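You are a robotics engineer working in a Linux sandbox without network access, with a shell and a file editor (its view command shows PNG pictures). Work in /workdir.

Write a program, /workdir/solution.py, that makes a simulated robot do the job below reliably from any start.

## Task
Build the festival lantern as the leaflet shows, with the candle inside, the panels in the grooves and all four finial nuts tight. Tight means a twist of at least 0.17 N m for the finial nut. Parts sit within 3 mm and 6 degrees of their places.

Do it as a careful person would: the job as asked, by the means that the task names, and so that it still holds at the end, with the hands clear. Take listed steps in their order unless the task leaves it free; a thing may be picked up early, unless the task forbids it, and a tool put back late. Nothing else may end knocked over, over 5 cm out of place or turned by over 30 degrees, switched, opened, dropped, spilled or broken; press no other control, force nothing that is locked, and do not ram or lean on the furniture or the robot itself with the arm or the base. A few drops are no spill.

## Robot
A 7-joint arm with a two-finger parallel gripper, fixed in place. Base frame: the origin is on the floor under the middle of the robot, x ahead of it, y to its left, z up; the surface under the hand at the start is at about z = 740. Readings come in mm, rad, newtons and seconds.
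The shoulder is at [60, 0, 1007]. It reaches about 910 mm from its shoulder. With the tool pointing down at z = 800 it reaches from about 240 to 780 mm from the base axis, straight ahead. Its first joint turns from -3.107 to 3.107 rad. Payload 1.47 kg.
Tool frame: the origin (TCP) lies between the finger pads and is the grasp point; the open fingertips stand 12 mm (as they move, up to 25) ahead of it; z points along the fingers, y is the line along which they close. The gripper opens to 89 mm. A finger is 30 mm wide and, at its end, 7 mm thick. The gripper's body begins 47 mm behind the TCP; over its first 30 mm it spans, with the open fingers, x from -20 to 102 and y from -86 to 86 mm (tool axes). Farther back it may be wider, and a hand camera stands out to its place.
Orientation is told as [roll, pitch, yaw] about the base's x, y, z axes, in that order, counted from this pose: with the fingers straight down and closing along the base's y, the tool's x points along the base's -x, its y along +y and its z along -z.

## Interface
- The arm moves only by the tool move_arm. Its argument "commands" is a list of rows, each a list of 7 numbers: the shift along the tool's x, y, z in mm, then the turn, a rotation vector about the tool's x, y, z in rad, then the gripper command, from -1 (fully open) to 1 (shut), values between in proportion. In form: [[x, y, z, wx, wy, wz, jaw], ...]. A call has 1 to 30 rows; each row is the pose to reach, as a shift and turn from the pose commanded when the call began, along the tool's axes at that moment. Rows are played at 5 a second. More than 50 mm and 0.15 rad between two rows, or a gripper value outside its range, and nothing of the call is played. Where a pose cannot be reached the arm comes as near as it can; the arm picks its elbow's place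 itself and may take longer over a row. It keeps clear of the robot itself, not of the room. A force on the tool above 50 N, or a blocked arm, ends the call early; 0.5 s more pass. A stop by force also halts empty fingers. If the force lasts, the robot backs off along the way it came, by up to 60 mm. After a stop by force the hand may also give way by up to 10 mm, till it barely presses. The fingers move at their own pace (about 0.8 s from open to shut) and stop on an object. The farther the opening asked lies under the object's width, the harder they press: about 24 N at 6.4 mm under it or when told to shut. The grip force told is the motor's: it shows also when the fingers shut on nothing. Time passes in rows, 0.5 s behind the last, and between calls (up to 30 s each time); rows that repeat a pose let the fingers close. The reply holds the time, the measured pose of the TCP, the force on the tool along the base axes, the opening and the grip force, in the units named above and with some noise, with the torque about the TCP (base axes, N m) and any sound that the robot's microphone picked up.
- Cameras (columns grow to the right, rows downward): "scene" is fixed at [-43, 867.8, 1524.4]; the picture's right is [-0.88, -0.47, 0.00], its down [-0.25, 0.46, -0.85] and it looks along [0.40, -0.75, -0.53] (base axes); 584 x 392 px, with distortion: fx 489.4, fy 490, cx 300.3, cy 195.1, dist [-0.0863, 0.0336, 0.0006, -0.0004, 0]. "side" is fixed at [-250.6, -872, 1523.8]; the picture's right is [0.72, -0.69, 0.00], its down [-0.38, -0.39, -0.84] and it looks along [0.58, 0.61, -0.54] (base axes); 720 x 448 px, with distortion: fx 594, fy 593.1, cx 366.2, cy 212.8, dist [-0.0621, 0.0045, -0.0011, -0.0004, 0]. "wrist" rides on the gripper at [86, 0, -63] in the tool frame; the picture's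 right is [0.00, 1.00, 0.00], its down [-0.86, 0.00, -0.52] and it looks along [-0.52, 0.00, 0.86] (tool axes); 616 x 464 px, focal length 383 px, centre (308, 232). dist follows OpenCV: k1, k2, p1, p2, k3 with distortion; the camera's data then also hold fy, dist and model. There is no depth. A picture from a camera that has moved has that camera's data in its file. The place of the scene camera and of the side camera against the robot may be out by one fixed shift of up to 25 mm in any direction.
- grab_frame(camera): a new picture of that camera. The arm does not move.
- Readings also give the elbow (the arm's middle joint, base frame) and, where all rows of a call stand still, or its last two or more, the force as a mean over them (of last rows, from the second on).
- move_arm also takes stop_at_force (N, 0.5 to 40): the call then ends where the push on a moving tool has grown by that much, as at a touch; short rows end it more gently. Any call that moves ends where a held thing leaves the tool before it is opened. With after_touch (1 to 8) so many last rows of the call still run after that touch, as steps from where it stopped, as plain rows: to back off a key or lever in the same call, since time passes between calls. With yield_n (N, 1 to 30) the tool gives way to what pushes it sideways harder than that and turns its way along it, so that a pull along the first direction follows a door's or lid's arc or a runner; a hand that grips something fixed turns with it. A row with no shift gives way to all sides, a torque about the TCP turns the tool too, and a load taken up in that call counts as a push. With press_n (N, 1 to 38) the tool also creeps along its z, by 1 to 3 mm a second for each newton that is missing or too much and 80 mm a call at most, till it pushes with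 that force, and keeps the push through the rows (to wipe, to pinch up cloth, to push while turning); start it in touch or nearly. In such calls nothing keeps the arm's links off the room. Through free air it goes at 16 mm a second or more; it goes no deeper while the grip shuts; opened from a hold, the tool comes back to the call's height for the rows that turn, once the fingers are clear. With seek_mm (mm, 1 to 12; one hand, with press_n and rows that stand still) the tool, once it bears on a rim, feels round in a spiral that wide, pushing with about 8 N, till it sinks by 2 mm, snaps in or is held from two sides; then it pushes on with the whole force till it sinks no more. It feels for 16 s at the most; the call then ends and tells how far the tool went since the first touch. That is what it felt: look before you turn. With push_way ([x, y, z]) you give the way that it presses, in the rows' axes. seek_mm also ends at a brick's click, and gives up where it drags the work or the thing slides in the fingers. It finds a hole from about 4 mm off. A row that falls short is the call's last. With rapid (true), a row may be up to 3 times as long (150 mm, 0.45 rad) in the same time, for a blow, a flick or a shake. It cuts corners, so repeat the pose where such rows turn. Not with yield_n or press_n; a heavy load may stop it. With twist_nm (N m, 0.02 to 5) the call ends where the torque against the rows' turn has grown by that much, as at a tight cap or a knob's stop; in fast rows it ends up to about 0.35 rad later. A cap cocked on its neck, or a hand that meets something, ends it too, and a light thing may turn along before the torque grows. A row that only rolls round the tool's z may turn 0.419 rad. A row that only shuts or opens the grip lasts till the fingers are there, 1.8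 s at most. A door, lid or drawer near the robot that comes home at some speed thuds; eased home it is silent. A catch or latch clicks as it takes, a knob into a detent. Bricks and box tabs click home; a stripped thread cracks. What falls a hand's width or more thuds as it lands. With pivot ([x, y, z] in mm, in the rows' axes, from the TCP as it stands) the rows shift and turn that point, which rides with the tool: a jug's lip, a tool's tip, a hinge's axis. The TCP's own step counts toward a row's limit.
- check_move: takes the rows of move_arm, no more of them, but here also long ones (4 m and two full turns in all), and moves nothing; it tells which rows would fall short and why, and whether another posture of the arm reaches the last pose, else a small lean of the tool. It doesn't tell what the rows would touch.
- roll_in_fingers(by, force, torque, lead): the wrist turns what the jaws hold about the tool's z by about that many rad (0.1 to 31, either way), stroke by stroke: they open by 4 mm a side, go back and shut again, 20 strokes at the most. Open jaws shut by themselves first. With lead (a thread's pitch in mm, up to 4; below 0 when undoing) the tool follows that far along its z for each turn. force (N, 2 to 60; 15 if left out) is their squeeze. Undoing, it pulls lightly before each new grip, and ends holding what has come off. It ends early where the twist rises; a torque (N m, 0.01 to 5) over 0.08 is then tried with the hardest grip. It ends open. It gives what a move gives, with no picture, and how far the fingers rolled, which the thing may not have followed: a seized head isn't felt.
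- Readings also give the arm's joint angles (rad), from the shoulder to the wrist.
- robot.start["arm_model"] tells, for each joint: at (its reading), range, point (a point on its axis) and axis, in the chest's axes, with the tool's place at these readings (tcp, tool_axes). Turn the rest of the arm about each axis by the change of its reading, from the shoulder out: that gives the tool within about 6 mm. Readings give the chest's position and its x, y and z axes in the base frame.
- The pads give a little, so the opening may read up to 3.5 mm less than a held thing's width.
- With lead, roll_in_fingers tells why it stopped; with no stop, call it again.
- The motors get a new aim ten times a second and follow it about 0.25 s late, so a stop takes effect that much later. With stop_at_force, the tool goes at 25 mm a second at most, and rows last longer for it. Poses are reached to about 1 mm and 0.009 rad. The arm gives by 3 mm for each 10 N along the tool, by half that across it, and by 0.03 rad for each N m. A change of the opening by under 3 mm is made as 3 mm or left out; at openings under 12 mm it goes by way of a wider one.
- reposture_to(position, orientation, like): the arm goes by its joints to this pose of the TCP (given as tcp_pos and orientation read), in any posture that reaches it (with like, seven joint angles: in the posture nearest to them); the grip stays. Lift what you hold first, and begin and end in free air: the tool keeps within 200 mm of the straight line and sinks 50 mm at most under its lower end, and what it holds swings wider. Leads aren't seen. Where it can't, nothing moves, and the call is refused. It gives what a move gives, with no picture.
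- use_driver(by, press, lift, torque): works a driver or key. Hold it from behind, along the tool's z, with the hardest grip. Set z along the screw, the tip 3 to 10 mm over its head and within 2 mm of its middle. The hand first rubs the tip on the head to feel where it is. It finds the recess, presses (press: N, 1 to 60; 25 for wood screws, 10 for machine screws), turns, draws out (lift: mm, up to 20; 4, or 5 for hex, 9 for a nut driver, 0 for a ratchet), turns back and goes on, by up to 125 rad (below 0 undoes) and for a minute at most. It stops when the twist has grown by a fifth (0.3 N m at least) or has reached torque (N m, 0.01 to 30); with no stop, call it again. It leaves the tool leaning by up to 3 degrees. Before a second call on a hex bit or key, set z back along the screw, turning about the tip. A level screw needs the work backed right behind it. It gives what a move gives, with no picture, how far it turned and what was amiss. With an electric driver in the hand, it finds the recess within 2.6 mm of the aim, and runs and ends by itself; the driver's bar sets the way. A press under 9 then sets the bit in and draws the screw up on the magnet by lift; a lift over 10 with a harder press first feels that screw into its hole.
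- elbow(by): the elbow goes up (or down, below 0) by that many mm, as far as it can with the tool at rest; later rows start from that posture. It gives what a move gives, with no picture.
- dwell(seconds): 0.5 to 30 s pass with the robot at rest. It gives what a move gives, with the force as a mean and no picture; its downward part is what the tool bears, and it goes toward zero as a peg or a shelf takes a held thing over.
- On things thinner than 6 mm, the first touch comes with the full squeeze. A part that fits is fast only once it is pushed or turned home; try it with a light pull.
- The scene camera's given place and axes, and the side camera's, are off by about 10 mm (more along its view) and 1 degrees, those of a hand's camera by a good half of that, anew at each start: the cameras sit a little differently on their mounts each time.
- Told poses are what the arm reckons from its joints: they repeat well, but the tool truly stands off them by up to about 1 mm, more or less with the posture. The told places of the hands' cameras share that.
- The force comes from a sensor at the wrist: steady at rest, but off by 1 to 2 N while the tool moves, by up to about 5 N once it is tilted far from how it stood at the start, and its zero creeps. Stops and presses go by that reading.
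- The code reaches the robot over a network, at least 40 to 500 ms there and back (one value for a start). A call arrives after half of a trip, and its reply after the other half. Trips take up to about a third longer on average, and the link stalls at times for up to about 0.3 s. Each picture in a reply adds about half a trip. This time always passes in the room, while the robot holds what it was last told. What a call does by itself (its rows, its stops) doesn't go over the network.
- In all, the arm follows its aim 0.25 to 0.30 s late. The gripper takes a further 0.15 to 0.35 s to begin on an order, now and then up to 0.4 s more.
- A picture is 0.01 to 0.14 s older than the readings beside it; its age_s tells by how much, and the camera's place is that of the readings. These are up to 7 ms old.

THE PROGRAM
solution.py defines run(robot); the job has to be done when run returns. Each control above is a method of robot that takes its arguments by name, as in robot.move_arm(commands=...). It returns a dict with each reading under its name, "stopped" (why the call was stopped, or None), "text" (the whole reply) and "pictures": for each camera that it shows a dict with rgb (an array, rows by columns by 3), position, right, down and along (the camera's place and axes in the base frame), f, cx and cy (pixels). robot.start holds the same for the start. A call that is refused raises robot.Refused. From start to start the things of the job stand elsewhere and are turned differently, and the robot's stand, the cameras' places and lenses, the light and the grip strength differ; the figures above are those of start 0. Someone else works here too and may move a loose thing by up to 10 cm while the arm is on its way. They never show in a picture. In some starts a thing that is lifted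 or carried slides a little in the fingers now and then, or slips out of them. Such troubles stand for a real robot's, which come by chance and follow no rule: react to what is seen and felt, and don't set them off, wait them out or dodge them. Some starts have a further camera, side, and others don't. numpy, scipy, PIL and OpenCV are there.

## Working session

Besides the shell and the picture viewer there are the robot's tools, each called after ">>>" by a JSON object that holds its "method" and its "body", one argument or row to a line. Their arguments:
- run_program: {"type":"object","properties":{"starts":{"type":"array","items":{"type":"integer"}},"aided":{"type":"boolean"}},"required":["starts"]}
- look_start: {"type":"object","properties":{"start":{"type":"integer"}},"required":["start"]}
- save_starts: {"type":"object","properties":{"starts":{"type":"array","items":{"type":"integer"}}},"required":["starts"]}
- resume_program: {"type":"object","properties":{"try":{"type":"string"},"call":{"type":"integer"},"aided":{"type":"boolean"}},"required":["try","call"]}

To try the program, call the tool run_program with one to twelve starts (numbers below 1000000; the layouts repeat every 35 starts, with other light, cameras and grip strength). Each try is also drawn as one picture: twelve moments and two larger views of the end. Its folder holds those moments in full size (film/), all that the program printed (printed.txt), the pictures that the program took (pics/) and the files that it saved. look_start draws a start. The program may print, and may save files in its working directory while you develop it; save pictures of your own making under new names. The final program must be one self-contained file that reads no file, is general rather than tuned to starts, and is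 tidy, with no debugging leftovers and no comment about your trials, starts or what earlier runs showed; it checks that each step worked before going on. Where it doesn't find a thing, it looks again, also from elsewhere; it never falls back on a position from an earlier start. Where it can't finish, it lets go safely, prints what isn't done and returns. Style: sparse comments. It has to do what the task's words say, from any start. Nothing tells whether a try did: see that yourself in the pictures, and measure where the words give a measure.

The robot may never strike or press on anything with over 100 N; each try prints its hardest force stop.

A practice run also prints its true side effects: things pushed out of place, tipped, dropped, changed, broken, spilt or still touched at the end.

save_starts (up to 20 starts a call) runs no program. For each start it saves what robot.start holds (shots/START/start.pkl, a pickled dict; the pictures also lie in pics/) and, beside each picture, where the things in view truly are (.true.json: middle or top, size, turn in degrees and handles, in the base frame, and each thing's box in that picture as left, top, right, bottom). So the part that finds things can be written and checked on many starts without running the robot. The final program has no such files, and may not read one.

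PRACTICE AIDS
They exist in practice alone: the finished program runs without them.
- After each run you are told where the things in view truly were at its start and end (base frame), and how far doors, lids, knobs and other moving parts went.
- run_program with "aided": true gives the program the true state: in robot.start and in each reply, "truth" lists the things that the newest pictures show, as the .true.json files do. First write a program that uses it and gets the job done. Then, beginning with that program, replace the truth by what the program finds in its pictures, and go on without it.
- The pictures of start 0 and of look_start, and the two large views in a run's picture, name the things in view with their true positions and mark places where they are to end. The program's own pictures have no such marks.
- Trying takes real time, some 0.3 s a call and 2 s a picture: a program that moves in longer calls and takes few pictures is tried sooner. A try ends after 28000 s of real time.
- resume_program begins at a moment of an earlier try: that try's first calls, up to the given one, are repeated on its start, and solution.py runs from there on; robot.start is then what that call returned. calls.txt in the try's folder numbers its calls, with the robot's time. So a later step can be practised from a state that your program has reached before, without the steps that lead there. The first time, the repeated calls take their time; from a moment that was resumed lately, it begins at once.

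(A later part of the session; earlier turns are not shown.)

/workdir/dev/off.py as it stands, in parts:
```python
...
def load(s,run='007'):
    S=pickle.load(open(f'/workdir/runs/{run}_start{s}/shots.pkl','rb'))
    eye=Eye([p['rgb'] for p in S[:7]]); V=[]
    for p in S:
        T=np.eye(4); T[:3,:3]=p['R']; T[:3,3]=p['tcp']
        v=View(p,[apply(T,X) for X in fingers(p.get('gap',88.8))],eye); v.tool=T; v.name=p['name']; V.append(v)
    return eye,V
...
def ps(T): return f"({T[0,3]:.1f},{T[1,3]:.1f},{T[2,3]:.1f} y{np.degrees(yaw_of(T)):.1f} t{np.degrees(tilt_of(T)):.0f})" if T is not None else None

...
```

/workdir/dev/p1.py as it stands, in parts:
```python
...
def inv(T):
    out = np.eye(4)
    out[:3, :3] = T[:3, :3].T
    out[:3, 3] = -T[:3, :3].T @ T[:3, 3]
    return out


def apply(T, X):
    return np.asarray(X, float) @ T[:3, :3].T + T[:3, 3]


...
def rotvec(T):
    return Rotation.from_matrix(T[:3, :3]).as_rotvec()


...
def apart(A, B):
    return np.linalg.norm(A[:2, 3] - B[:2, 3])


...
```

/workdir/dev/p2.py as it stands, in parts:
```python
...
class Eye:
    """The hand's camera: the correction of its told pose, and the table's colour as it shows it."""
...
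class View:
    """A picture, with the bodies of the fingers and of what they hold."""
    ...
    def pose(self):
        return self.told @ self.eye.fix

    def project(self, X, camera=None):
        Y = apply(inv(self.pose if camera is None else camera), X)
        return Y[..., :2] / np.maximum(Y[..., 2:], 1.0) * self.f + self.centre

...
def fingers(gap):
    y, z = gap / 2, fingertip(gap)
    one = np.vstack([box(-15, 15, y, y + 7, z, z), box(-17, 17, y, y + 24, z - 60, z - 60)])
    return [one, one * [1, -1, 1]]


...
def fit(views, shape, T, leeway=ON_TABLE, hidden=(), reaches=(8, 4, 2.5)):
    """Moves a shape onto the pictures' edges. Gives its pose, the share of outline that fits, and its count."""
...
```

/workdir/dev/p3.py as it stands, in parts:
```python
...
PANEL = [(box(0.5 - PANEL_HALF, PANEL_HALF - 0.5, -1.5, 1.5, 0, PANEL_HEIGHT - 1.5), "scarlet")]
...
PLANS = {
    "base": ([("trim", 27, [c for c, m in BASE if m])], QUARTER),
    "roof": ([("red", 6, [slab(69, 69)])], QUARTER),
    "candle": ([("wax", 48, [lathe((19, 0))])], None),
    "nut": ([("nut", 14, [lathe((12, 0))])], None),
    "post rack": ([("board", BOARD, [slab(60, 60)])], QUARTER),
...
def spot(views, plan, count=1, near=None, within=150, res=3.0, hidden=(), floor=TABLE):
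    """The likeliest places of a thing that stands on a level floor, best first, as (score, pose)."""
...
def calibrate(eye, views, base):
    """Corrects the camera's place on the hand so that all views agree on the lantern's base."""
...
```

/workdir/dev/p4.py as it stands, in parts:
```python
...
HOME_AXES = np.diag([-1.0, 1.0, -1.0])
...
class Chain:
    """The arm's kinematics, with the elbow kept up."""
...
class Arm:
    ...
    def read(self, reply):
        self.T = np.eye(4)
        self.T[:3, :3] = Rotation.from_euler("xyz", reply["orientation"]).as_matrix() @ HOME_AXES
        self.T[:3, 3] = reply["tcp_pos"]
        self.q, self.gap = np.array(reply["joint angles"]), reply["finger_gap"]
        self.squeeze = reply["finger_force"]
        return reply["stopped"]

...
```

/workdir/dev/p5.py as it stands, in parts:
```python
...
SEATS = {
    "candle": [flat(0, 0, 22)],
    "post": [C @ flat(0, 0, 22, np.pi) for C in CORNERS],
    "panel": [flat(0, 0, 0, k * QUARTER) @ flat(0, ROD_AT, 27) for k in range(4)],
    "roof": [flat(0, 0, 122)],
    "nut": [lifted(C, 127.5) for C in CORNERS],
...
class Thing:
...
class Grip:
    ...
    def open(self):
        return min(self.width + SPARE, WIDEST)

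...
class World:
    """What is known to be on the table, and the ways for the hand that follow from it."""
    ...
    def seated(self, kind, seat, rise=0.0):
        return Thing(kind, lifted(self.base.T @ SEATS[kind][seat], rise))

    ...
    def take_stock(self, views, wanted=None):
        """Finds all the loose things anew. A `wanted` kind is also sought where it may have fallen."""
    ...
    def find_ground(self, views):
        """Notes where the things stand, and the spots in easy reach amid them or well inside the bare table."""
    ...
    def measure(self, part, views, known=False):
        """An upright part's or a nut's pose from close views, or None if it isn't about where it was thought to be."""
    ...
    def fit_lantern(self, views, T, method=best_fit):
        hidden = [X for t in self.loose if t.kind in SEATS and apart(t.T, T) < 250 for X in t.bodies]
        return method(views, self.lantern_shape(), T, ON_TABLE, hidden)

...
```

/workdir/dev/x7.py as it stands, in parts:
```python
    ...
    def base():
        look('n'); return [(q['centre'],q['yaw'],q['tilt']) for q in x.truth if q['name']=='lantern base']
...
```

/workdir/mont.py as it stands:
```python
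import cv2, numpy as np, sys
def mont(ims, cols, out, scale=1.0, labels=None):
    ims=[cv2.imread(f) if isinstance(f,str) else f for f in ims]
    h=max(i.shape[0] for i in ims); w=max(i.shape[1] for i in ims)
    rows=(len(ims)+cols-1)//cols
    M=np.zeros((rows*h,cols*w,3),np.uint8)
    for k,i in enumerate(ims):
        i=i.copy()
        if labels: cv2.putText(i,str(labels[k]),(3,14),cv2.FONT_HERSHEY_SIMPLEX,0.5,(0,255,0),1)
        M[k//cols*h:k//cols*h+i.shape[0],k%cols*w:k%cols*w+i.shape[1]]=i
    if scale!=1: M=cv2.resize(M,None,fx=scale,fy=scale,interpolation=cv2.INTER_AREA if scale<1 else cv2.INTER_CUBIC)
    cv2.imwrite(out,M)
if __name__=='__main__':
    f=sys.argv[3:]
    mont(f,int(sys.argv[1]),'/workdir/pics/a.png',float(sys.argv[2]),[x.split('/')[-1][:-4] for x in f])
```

View /workdir/runs/043_start1000/film.png

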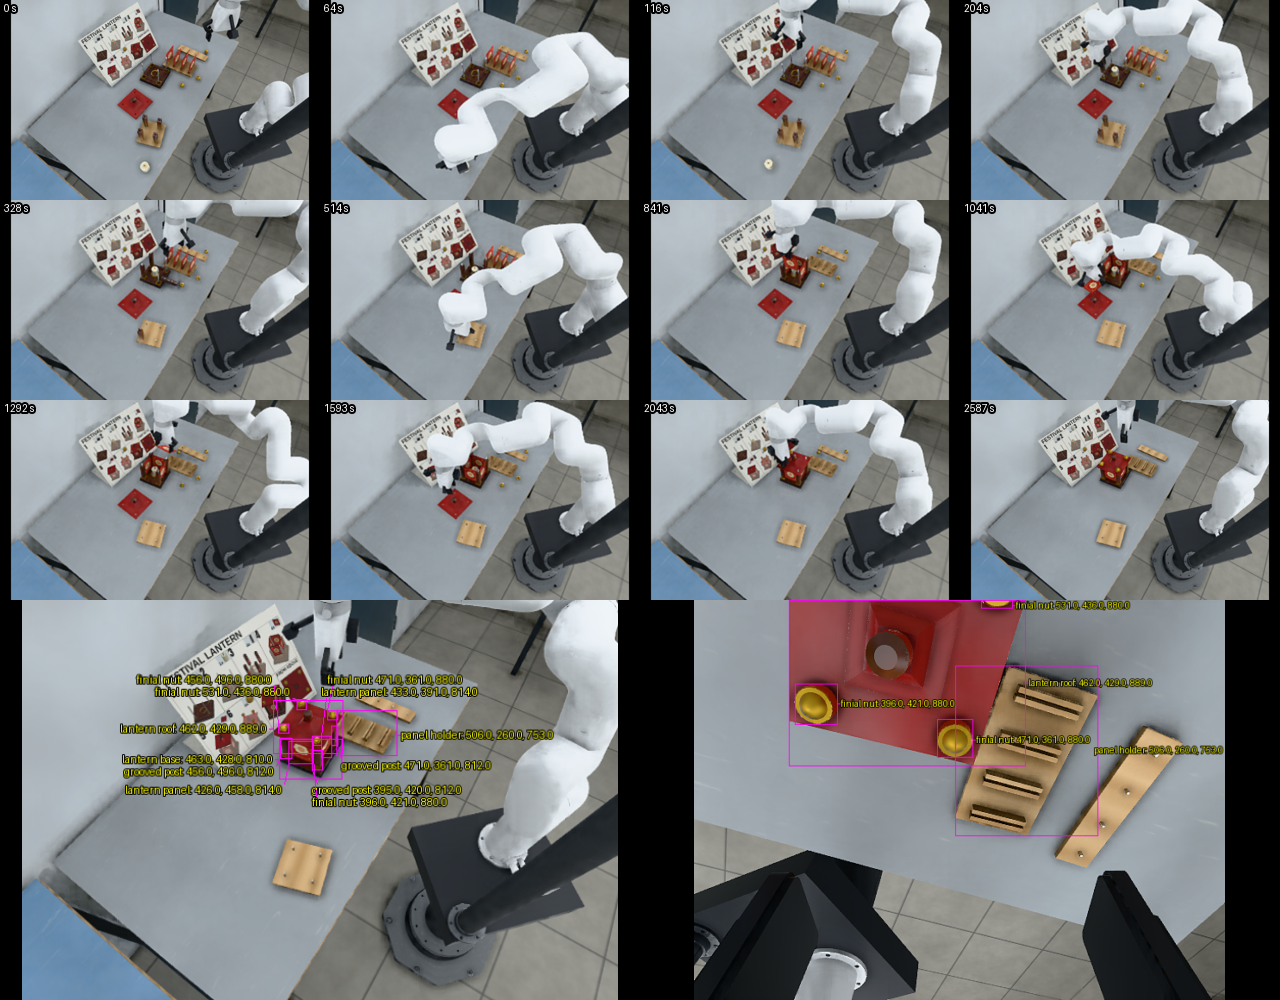

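```bash
cd /workdir; ls runs/043_start1000/pics | wc -l; ls runs/043_start1000/pics | head -8; cat runs/043_start1000/pics/$(ls runs/043_start1000/pics | grep json | sed -n 10p); python3 - <<'EOF'
L=[l.split() for l in open('/workdir/runs/043_start1000/calls.txt')]
o=[];n=0;prev=None;cnt=0
for l in L:
    if not l[0].isdigit(): continue
    k=l[3][0]
    if k=='g': n+=1
    if k=='m': cnt+=1
    else:
        if cnt>9: o.append(f"c{l[0]} t{l[1]} pic{n} after {cnt} moves")
        cnt=0
print('\n'.join(o))
EOF
```

```text
412
000_scene.json
000_scene.png
000_side.json
000_side.png
000_wrist.json
000_wrist.png
005_wrist.json
005_wrist.png
{"position": [382.9, -460.2, 1278.7], "right": [-0.8171, -0.5764, 0.0019], "down": [-0.5764, 0.8171, 0.005], "along": [-0.0044, 0.003, -1.0], "f": 383.4, "cx": 308.0, "cy": 232.0, "age_s": 0.121}c226 t405.7 pic56 after 11 moves
c253 t456.5 pic61 after 11 moves
c439 t759.0 pic86 after 60 moves
c534 t892.1 pic98 after 59 moves
c718 t1203.2 pic133 after 62 moves
c819 t1339.4 pic146 after 62 moves
c904 t1481.0 pic169 after 10 moves
```

```bash
cd /workdir && ls runs/043_start1000/pics/*wrist.png | sed 's/.*\///; s/_wrist.png//' | sort -n | tr '\n' ' '; cat > /tmp/pm.py <<'EOF'
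import sys,cv2,numpy as np
run=sys.argv[1]; cols=int(sys.argv[2]); ims=[]
for k in sys.argv[3:]:
    im=cv2.imread(f'/workdir/runs/{run}/pics/{int(k):03d}_wrist.png'); cv2.putText(im,k,(5,25),0,.9,(0,255,0),2); ims.append(im)
while len(ims)%cols: ims.append(ims[0]*0)
M=np.vstack([np.hstack(ims[i:i+cols]) for i in range(0,len(ims),cols)])
s=min(1,1850/M.shape[1]); cv2.imwrite('/tmp/pm.png',cv2.resize(M,None,fx=s,fy=s,interpolation=cv2.INTER_AREA))
EOF
sed -n 366,384p runs/043_start1000/calls.txt | tr '\n' ';'
```

```text
000 005 008 012 016 019 023 027 031 034 038 041 045 048 053 063 067 070 073 077 081 084 088 091 095 098 102 105 110 118 128 132 136 143 154 157 161 168 179 182 186 197 200 203 206 209 213 216 219 222 225 229 232 236 239 242 248 263 267 270 273 277 293 296 300 306 316 319 323 330 340 343 347 353 363 366 370 377 386 389 393 400 409 412 417 423 486 489 492 495 498 501 504 508 512 515 518 522 584 587 590 593 596 599 602 606 610 613 619 622 625 628 631 634 637 640 644 647 650 653 656 659 662 666 679 682 685 688 692 699 703 706 709 773 776 779 782 786 789 792 796 799 802 807 811 812 876 879 882 885 888 891 894 900 903 908 911 914 917 920 923 926 929 932 935 938 942 945 948 951 965 968 971 974 985 989 992 995 1011 1014 1017 1020 1025 1031 1041 1044 1047 1054 1057 1060 1092 1095 1099 1106 1135 1138 1142 1149 1152 1156 1189 1192 1196 1203 366 674.6 s reposture_to;367 675.4 s move_arm;368 675.4 s grab_frame;369 677.2 s move_arm;370 679.7 s reposture_to;371 680.5 s move_arm;372 680.6 s grab_frame;373 685.7 s move_arm;374 687.2 s move_arm;375 688.6 s move_arm;376 694.5 s move_arm;377 695.3 s move_arm;378 695.3 s grab_frame;379 696.2 s move_arm;380 697.9 s move_arm;381 698.7 s move_arm;382 699.5 s move_arm;383 700.8 s move_arm;384 701.6 s move_arm;
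```

```bash
cd /workdir && python3 /tmp/pm.py 043_start1000 4 409 412 417 423 508 512 515 518 522 606 610 613
```

```text
(no output)
```

View /tmp/pm.png

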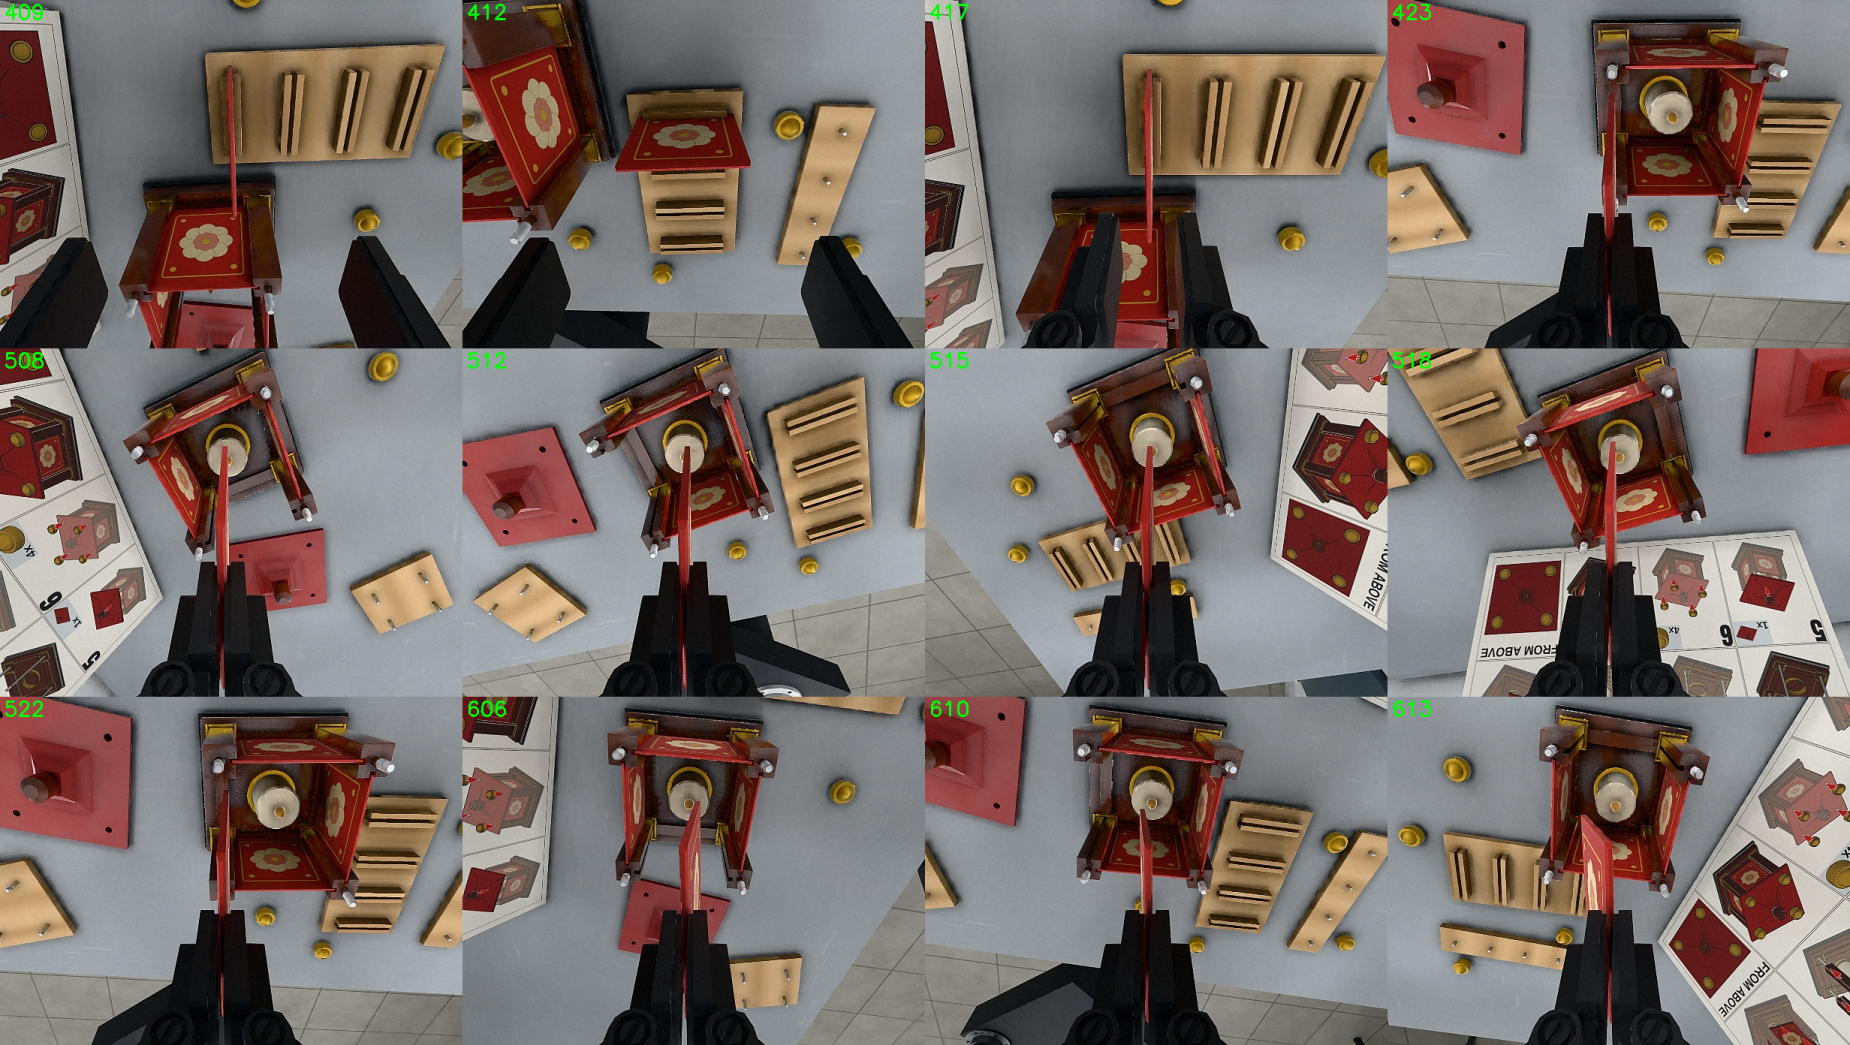

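>>> {"method": "save_starts", "body": {
  "starts": [1000,1033]
}}

```text
shots/1000: start.pkl, pics/000_scene.true.json, pics/000_wrist.true.json, pics/000_side.true.json
shots/1033: start.pkl, pics/000_scene.true.json, pics/000_wrist.true.json, pics/000_side.true.json
```

```bash
cd /workdir && cat >> dev/off.py <<'EOF'

def pics(run):
    "views of a clean run: {call: View}, world after the first survey (needs save_starts of it)"
    s=int(run.split('start')[1]); s0=pickle.load(open(f'/workdir/shots/{s}/start.pkl','rb'))
    P={}
    for f in glob.glob(f'/workdir/runs/{run}/pics/*_wrist.png'):
        p=json.load(open(f[:-3]+'json')); p['rgb']=cv2.imread(f)[:,:,::-1].copy(); P[int(os.path.basename(f).split('_')[0])]=p
    ks=sorted(P)[1:]; eye=Eye([P[k]['rgb'] for k in ks[:7]])
    T0=np.eye(4); T0[:3,:3]=Rotation.from_euler('xyz',s0['orientation']).as_matrix()@HOME_AXES; T0[:3,3]=s0['tcp_pos']
    C=inv(T0)@View(s0['pictures']['wrist'],[],eye).told; V={}
    for k in ks:
        v=V[k]=View(P[k],[],eye); v.tool=v.told@inv(C); v.hand=[apply(v.tool,X) for X in fingers(88.8)]
    W=World(Chain(s0)); views=[V[k] for k in ks[:7]]
    T=max((spot([v],PLANS['base'])[0] for v in views),key=lambda f:f[0])[1]; W.base=Thing('base',T)
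    W.base.T,share=calibrate(eye,[V[k] for k in ks[:11]],T); W.take_stock(views); W.find_ground(views)
    return V,W
EOF
cat > /tmp/a1.py <<'EOF'
exec(open('/workdir/dev/off.py').read())
V,W=pics('043_start1000')
print('base',ps(W.base.T),V[5].eye.fix[:3,3])
print([(t.kind,ps(t.T)) for t in W.loose if t.kind in('panel','candle')])
W.fitted.update(candle=[0],post=[0,1,2,3])
seat=min(range(4),key=lambda k:apart(W.seated('panel',k).T,V[423].tool)); W.fitted['panel']=[k for k in range(4) if k!=seat]
part=max((t for t in W.loose if t.kind=='panel'),key=lambda t:t.T[0,3]); W.loose=[t for t in W.loose if t is part or t.kind not in('panel','post','candle')]
T=W.measure(part,[V[409],V[412]]); print('panel measured',ps(T),'tool at 417',ps(V[417].tool))
for k in (353,377,400,423,522,709,811):
    v=V[k]; held=v.tool@pose((0,0,79.5),(np.pi,0,0)); v.hand=[apply(v.tool,X) for X in fingers(2.7)]+[apply(held,PANEL[0][0])]
    Tl,sh,n=W.fit_lantern([v],W.base.T,fit)
    v.hand=v.hand[:2]
    H,s2,n2=fit([v],PANEL,held,(5,5,5,.05,.05,.05))
    print(k,'tool',ps(v.tool),'lantern',ps(Tl),round(sh,2),'seat',ps(Tl@SEATS['panel'][seat]),'held dev',(inv(held)@H)[:3,3],np.degrees(rotvec(inv(held)@H)),round(s2,2))
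ims=[]
for k in (353,377,400,423,522):
    v=V[k]; held=v.tool@pose((0,0,79.5),(np.pi,0,0)); im=cv2.resize(v.rgb[50:310,255:345,::-1],None,fx=4,fy=4,interpolation=cv2.INTER_CUBIC)
    for u in v.project(apply(held,PANEL[0][0])): cv2.circle(im,tuple(((u-[255,50]+.5)*4).astype(int)),3,(0,255,0),-1)
    ims.append(im)
cv2.imwrite('/tmp/pm.png',np.hstack(ims))
EOF
python3 /tmp/a1.py
```

```text
base (463.8,428.7,740.0 y51.1 t0) [5.47 1.55 4.06]
[('panel', '(559.5,319.5,752.0 y137.7 t0)'), ('panel', '(525.8,282.5,752.0 y137.7 t0)'), ('panel', '(492.2,245.5,752.0 y137.7 t0)'), ('panel', '(458.5,208.5,752.0 y137.7 t0)'), ('candle', '(-40.0,570.0,740.0 y0.0 t0)')]
panel measured (554.7,317.8,752.0 y139.6 t0) tool at 417 (554.3,317.5,910.3 y-40.2 t180)
353 tool (493.4,466.3,985.7 y-38.7 t180) lantern (464.1,429.0,740.0 y50.9 t0) 0.77 seat (426.9,459.3,767.0 y50.9 t0) held dev [0.99 0.14 2.9 ] [ 0.34 -0.7  -0.87] 0.97
377 tool (433.4,391.4,985.7 y-39.1 t180) lantern (463.9,428.7,740.0 y51.1 t0) 0.89 seat (426.6,458.9,767.0 y51.1 t0) held dev [1.11 0.25 1.78] [ 0.33 -0.43 -0.96] 0.93
400 tool (501.2,398.2,985.7 y51.2 t180) lantern (463.9,428.6,740.0 y51.1 t0) 0.87 seat (426.5,458.7,767.0 y51.1 t0) held dev [0.09 0.4  1.43] [ 0.04 -0.32 -1.31] 0.72
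423 tool (426.3,458.8,985.9 y51.0 t180) lantern (463.6,429.3,740.0 y51.2 t0) 0.92 seat (426.2,459.3,767.0 y51.2 t0) held dev [ 3.32 -0.06 -1.3 ] [ 0.47  0.25 -1.27] 0.88
522 tool (427.7,456.8,985.4 y51.4 t179) lantern (463.4,429.1,740.0 y51.5 t0) 0.88 seat (425.9,459.0,767.0 y51.5 t0) held dev [ 1.42 -0.38  1.06] [-0.29 -0.21 -1.47] 0.73
709 tool (412.4,470.1,988.1 y140.9 t120) lantern (466.6,427.2,740.0 y51.1 t0) 0.64 seat (429.3,457.4,767.0 y51.1 t0) held dev [-0.04 -1.65 -0.09] [ 0.73 -0.27  3.56] 0.09
811 tool (467.7,417.2,964.1 y-49.6 t178) lantern (463.6,428.5,740.0 y51.2 t0) 0.37 seat (426.2,458.6,767.0 y51.2 t0) held dev [0. 0. 0.] [0. 0. 0.] 0.0
```

View /tmp/pm.png

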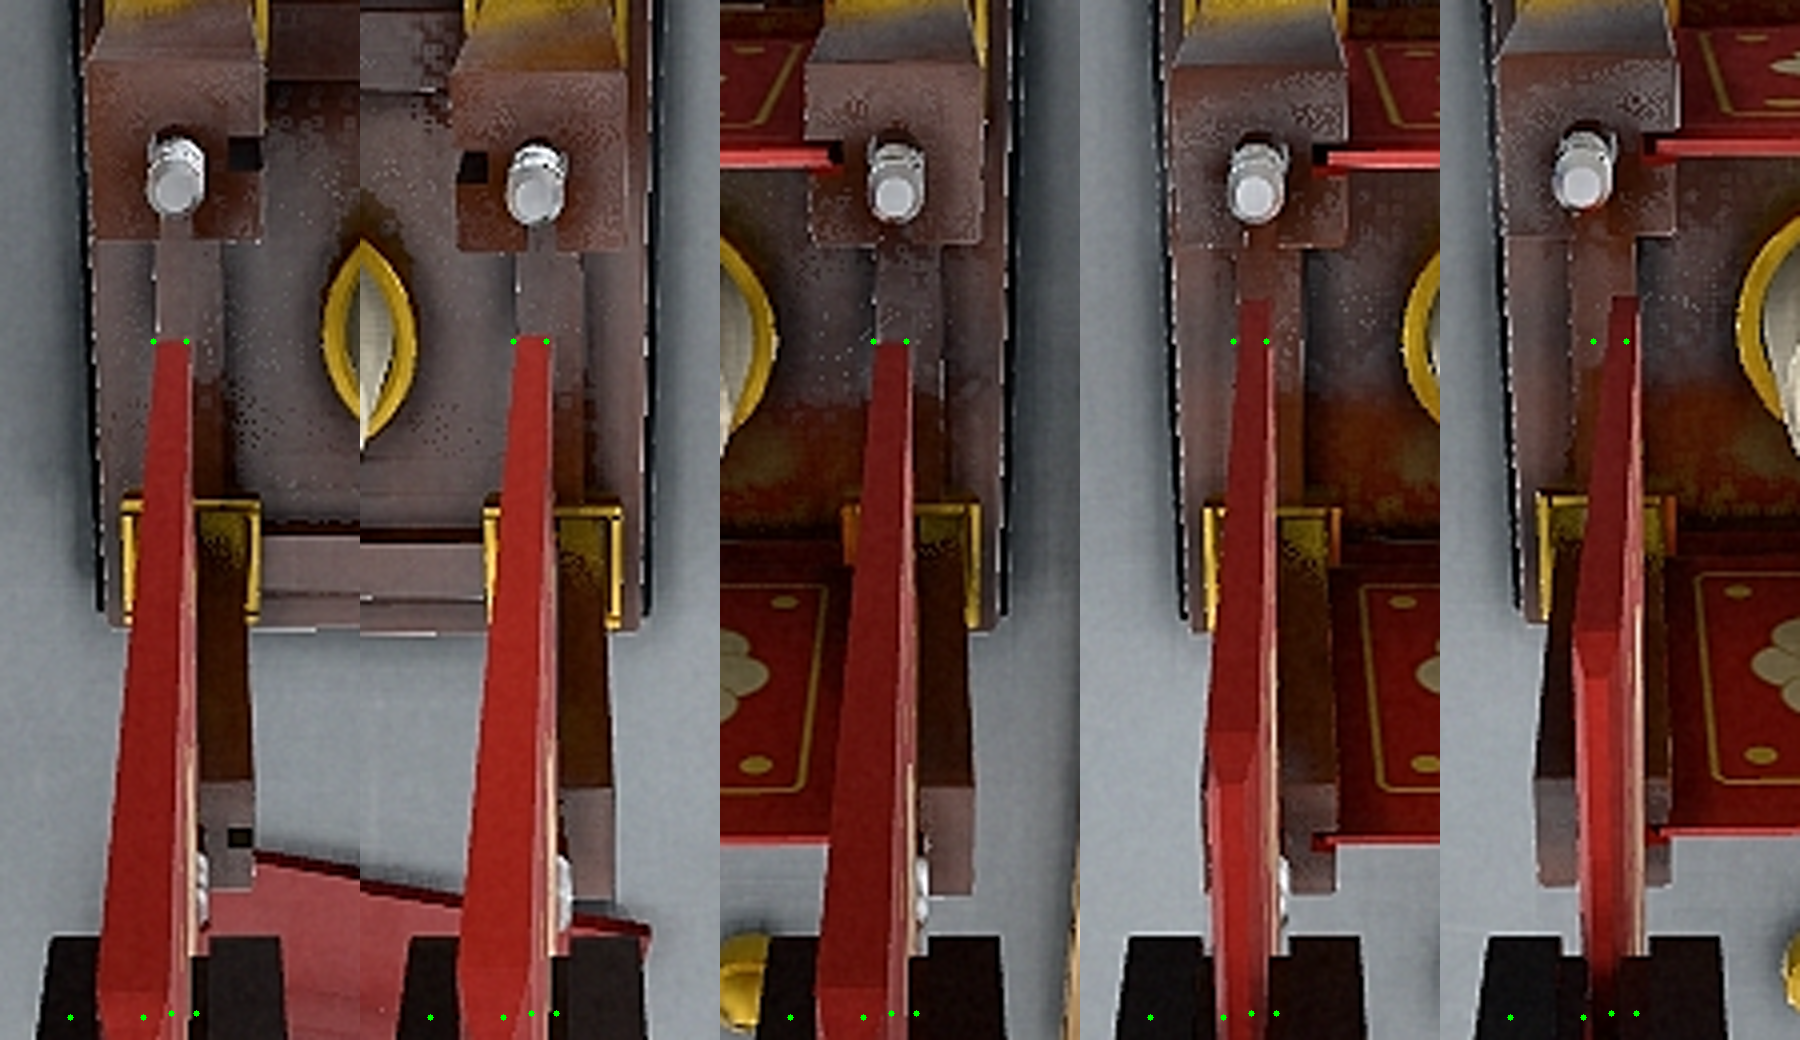

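```bash
cd /workdir && cat > /tmp/a2.py <<'EOF'
exec(open('/workdir/dev/off.py').read())
V,W=pics('043_start1000')
pickle.dump(V[5].eye.fix,open('/tmp/fix1000.pkl','wb'))
v=V[423]
for s in (0,5,10,15,20,25):
  for rot in (0,):
    held=v.tool@pose((0,0,79.5+s),(np.pi,0,0))
    print(s,(v.project(apply(held,[(41.5,0,0),(41.5,0,94)]))[:,1]-50+.5)*4)
for x in (-3,3):
    held=v.tool@pose((x,0,79.5+15),(np.pi,0,0)); print('x',x,(v.project(apply(held,[(41.5,0,0),(41.5,0,94)]))[:,1]-50+.5)*4)
for r in (-.05,.05):
    held=v.tool@pose((0,0,17),(0,r,0))@pose((0,0,79.5-17+15),(np.pi,0,0)); print('r',r,(v.project(apply(held,[(41.5,0,0),(41.5,0,94)]))[:,1]-50+.5)*4)
ims=[cv2.resize(V[k].rgb[100:464,255:345,::-1],None,fx=3,fy=3,interpolation=cv2.INTER_CUBIC) for k in (400,423,486,495,522,584,602)]
cv2.imwrite('/tmp/pm.png',np.hstack(ims))
EOF
python3 /tmp/a2.py; sed -n 376,400p runs/043_start1000/calls.txt | tr '\n' ';'; echo; sed -n 354,364p runs/043_start1000/calls.txt | tr '\n' ';'
```

```text
0 [ 336.53 1033.12]
5 [320.94 953.17]
10 [306.24 882.99]
15 [292.36 820.89]
20 [279.21 765.54]
25 [266.76 715.91]
x -3 [321.85 870.87]
x 3 [262.26 768.78]
r -0.05 [325.2  783.91]
r 0.05 [259.46 860.53]
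376 694.5 s move_arm;377 695.3 s move_arm;378 695.3 s grab_frame;379 696.2 s move_arm;380 697.9 s move_arm;381 698.7 s move_arm;382 699.5 s move_arm;383 700.8 s move_arm;384 701.6 s move_arm;385 702.4 s move_arm;386 703.6 s move_arm;387 704.4 s move_arm;388 705.2 s move_arm;389 706.4 s move_arm;390 707.2 s move_arm;391 708.1 s move_arm;392 709.4 s move_arm;393 710.2 s move_arm;394 711.0 s move_arm;395 712.2 s move_arm;396 713.0 s move_arm;397 713.8 s move_arm;398 715.1 s move_arm;399 715.9 s move_arm;400 716.7 s move_arm;
354 651.3 s move_arm;355 652.1 s move_arm;356 652.1 s grab_frame;357 653.0 s move_arm;358 659.6 s move_arm;359 664.2 s move_arm;360 665.6 s move_arm;361 667.0 s move_arm;362 668.8 s move_arm;363 671.1 s reposture_to;364 672.0 s move_arm;
```

View /tmp/pm.png

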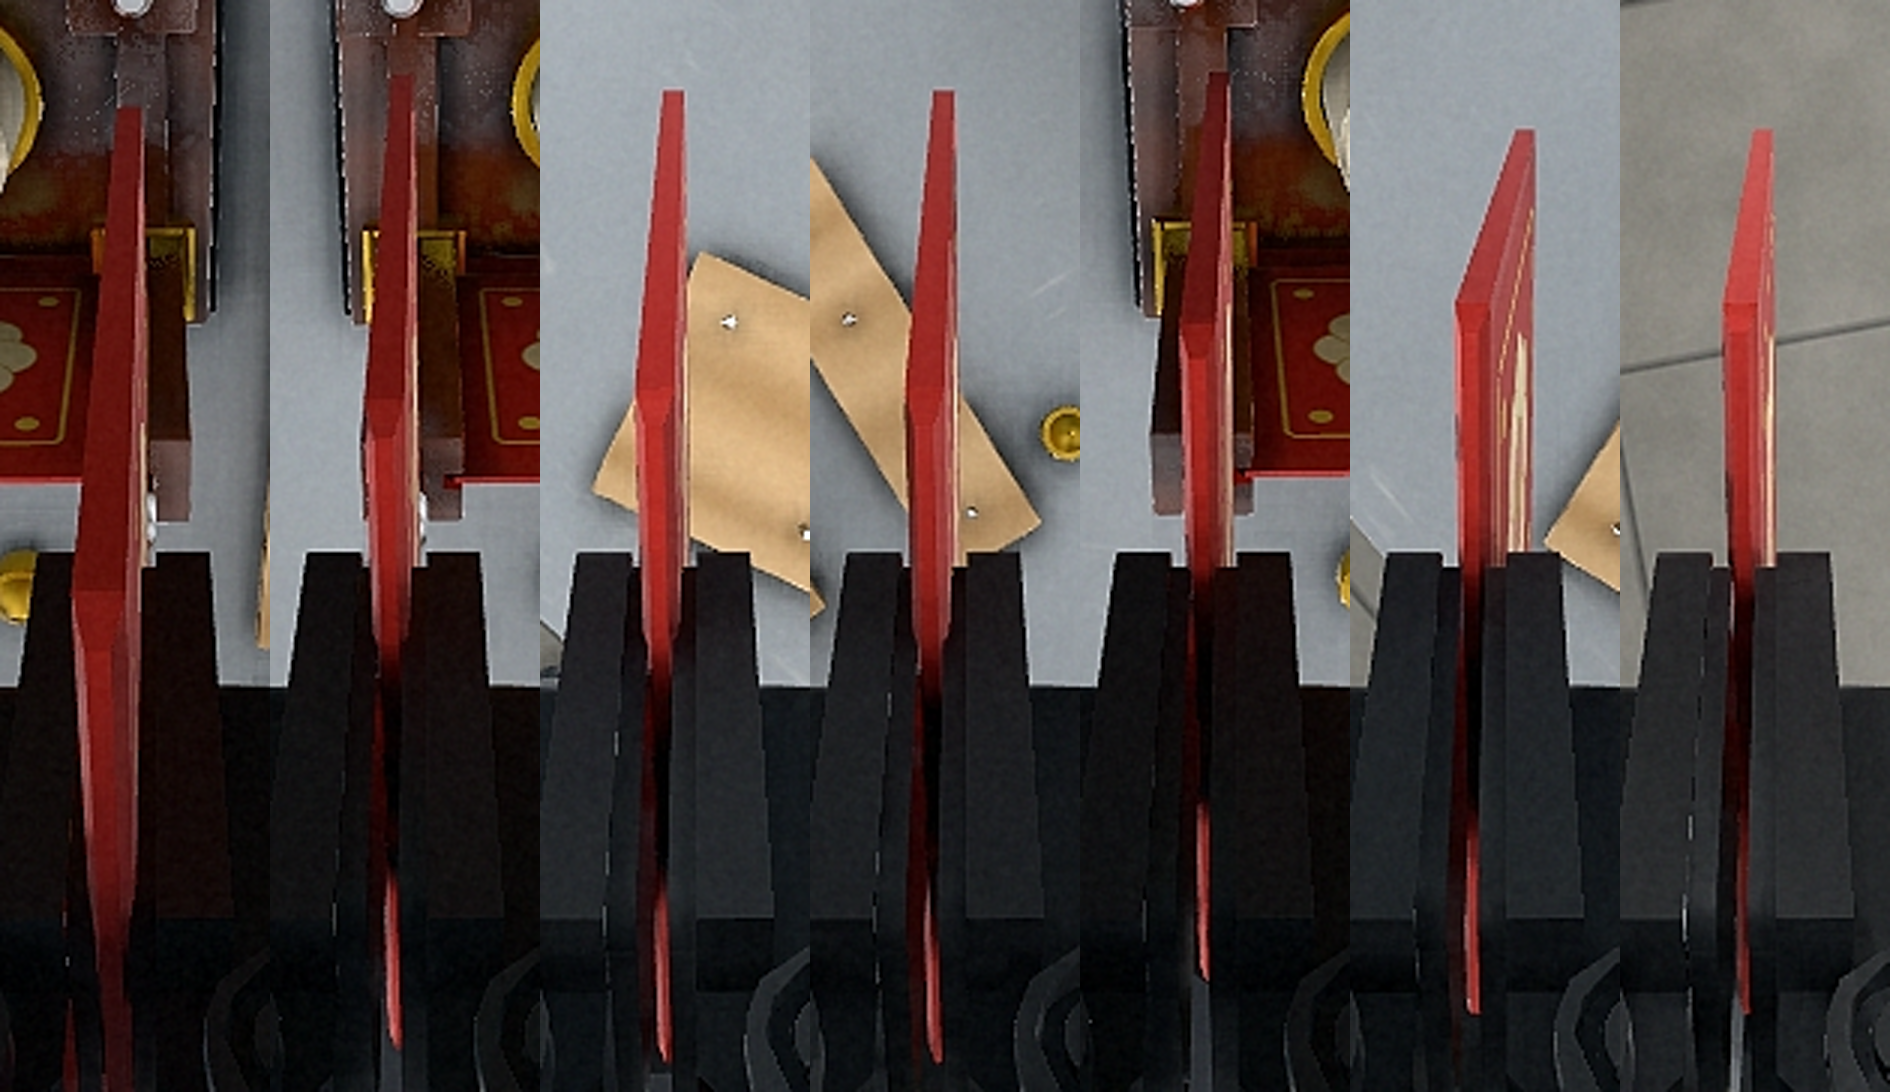

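```bash
cd /workdir && python3 /tmp/pm.py 043_start1000 4 644 688 692 699 703 706 709 796 799 802 807 811 812 876 891 894 900 903 929 932; python3 - <<'EOF'
L=[l.split() for l in open('/workdir/runs/043_start1000/calls.txt') if l[0].isdigit()]
print(' '.join(f"{l[0]}:{l[1]}{l[3][0]}" for l in L if 640<int(l[0])<668 or 742<int(l[0])<765 or 815<int(l[0])<856))
EOF
```

```text
641:1093.3m 642:1094.7m 643:1100.6m 644:1101.4m 645:1101.5g 646:1108.5m 647:1111.0m 648:1111.8m 649:1111.8g 650:1117.5m 651:1118.3m 652:1118.5g 653:1123.3m 654:1124.1m 655:1124.2g 656:1125.2m 657:1126.0m 658:1126.8m 659:1131.7m 660:1132.5m 661:1133.3m 662:1135.1m 663:1135.9m 664:1136.7m 665:1138.5m 666:1139.3m 667:1140.1m 743:1248.9g 744:1254.7m 745:1255.5m 746:1255.5g 747:1262.5m 748:1269.1m 749:1270.9m 750:1271.7m 751:1271.7g 752:1281.2m 753:1282.0m 754:1282.8m 755:1282.8g 756:1282.9g 757:1283.9m 758:1284.7m 759:1285.5m 760:1291.9m 761:1292.7m 762:1293.5m 763:1294.3m 764:1295.0m 816:1337.4m 817:1338.6m 818:1339.4m 819:1339.4g 820:1342.4m 821:1343.2m 822:1343.2g 823:1348.6m 824:1349.4m 825:1349.5g 826:1351.6m 827:1352.4m 828:1352.5g 829:1353.4m 830:1354.2m 831:1354.3g 832:1355.2m 833:1356.0m 834:1356.0g 835:1356.9m 836:1357.7m 837:1357.9g 838:1362.5m 839:1369.4m 840:1373.2m 841:1374.0m 842:1374.0g 843:1377.3m 844:1378.0m 845:1378.1g 846:1382.9m 847:1385.1m 848:1387.8r 849:1388.6m 850:1388.7g 851:1390.7r 852:1392.3m 853:1392.4g 854:1394.4r 855:1396.0m
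```

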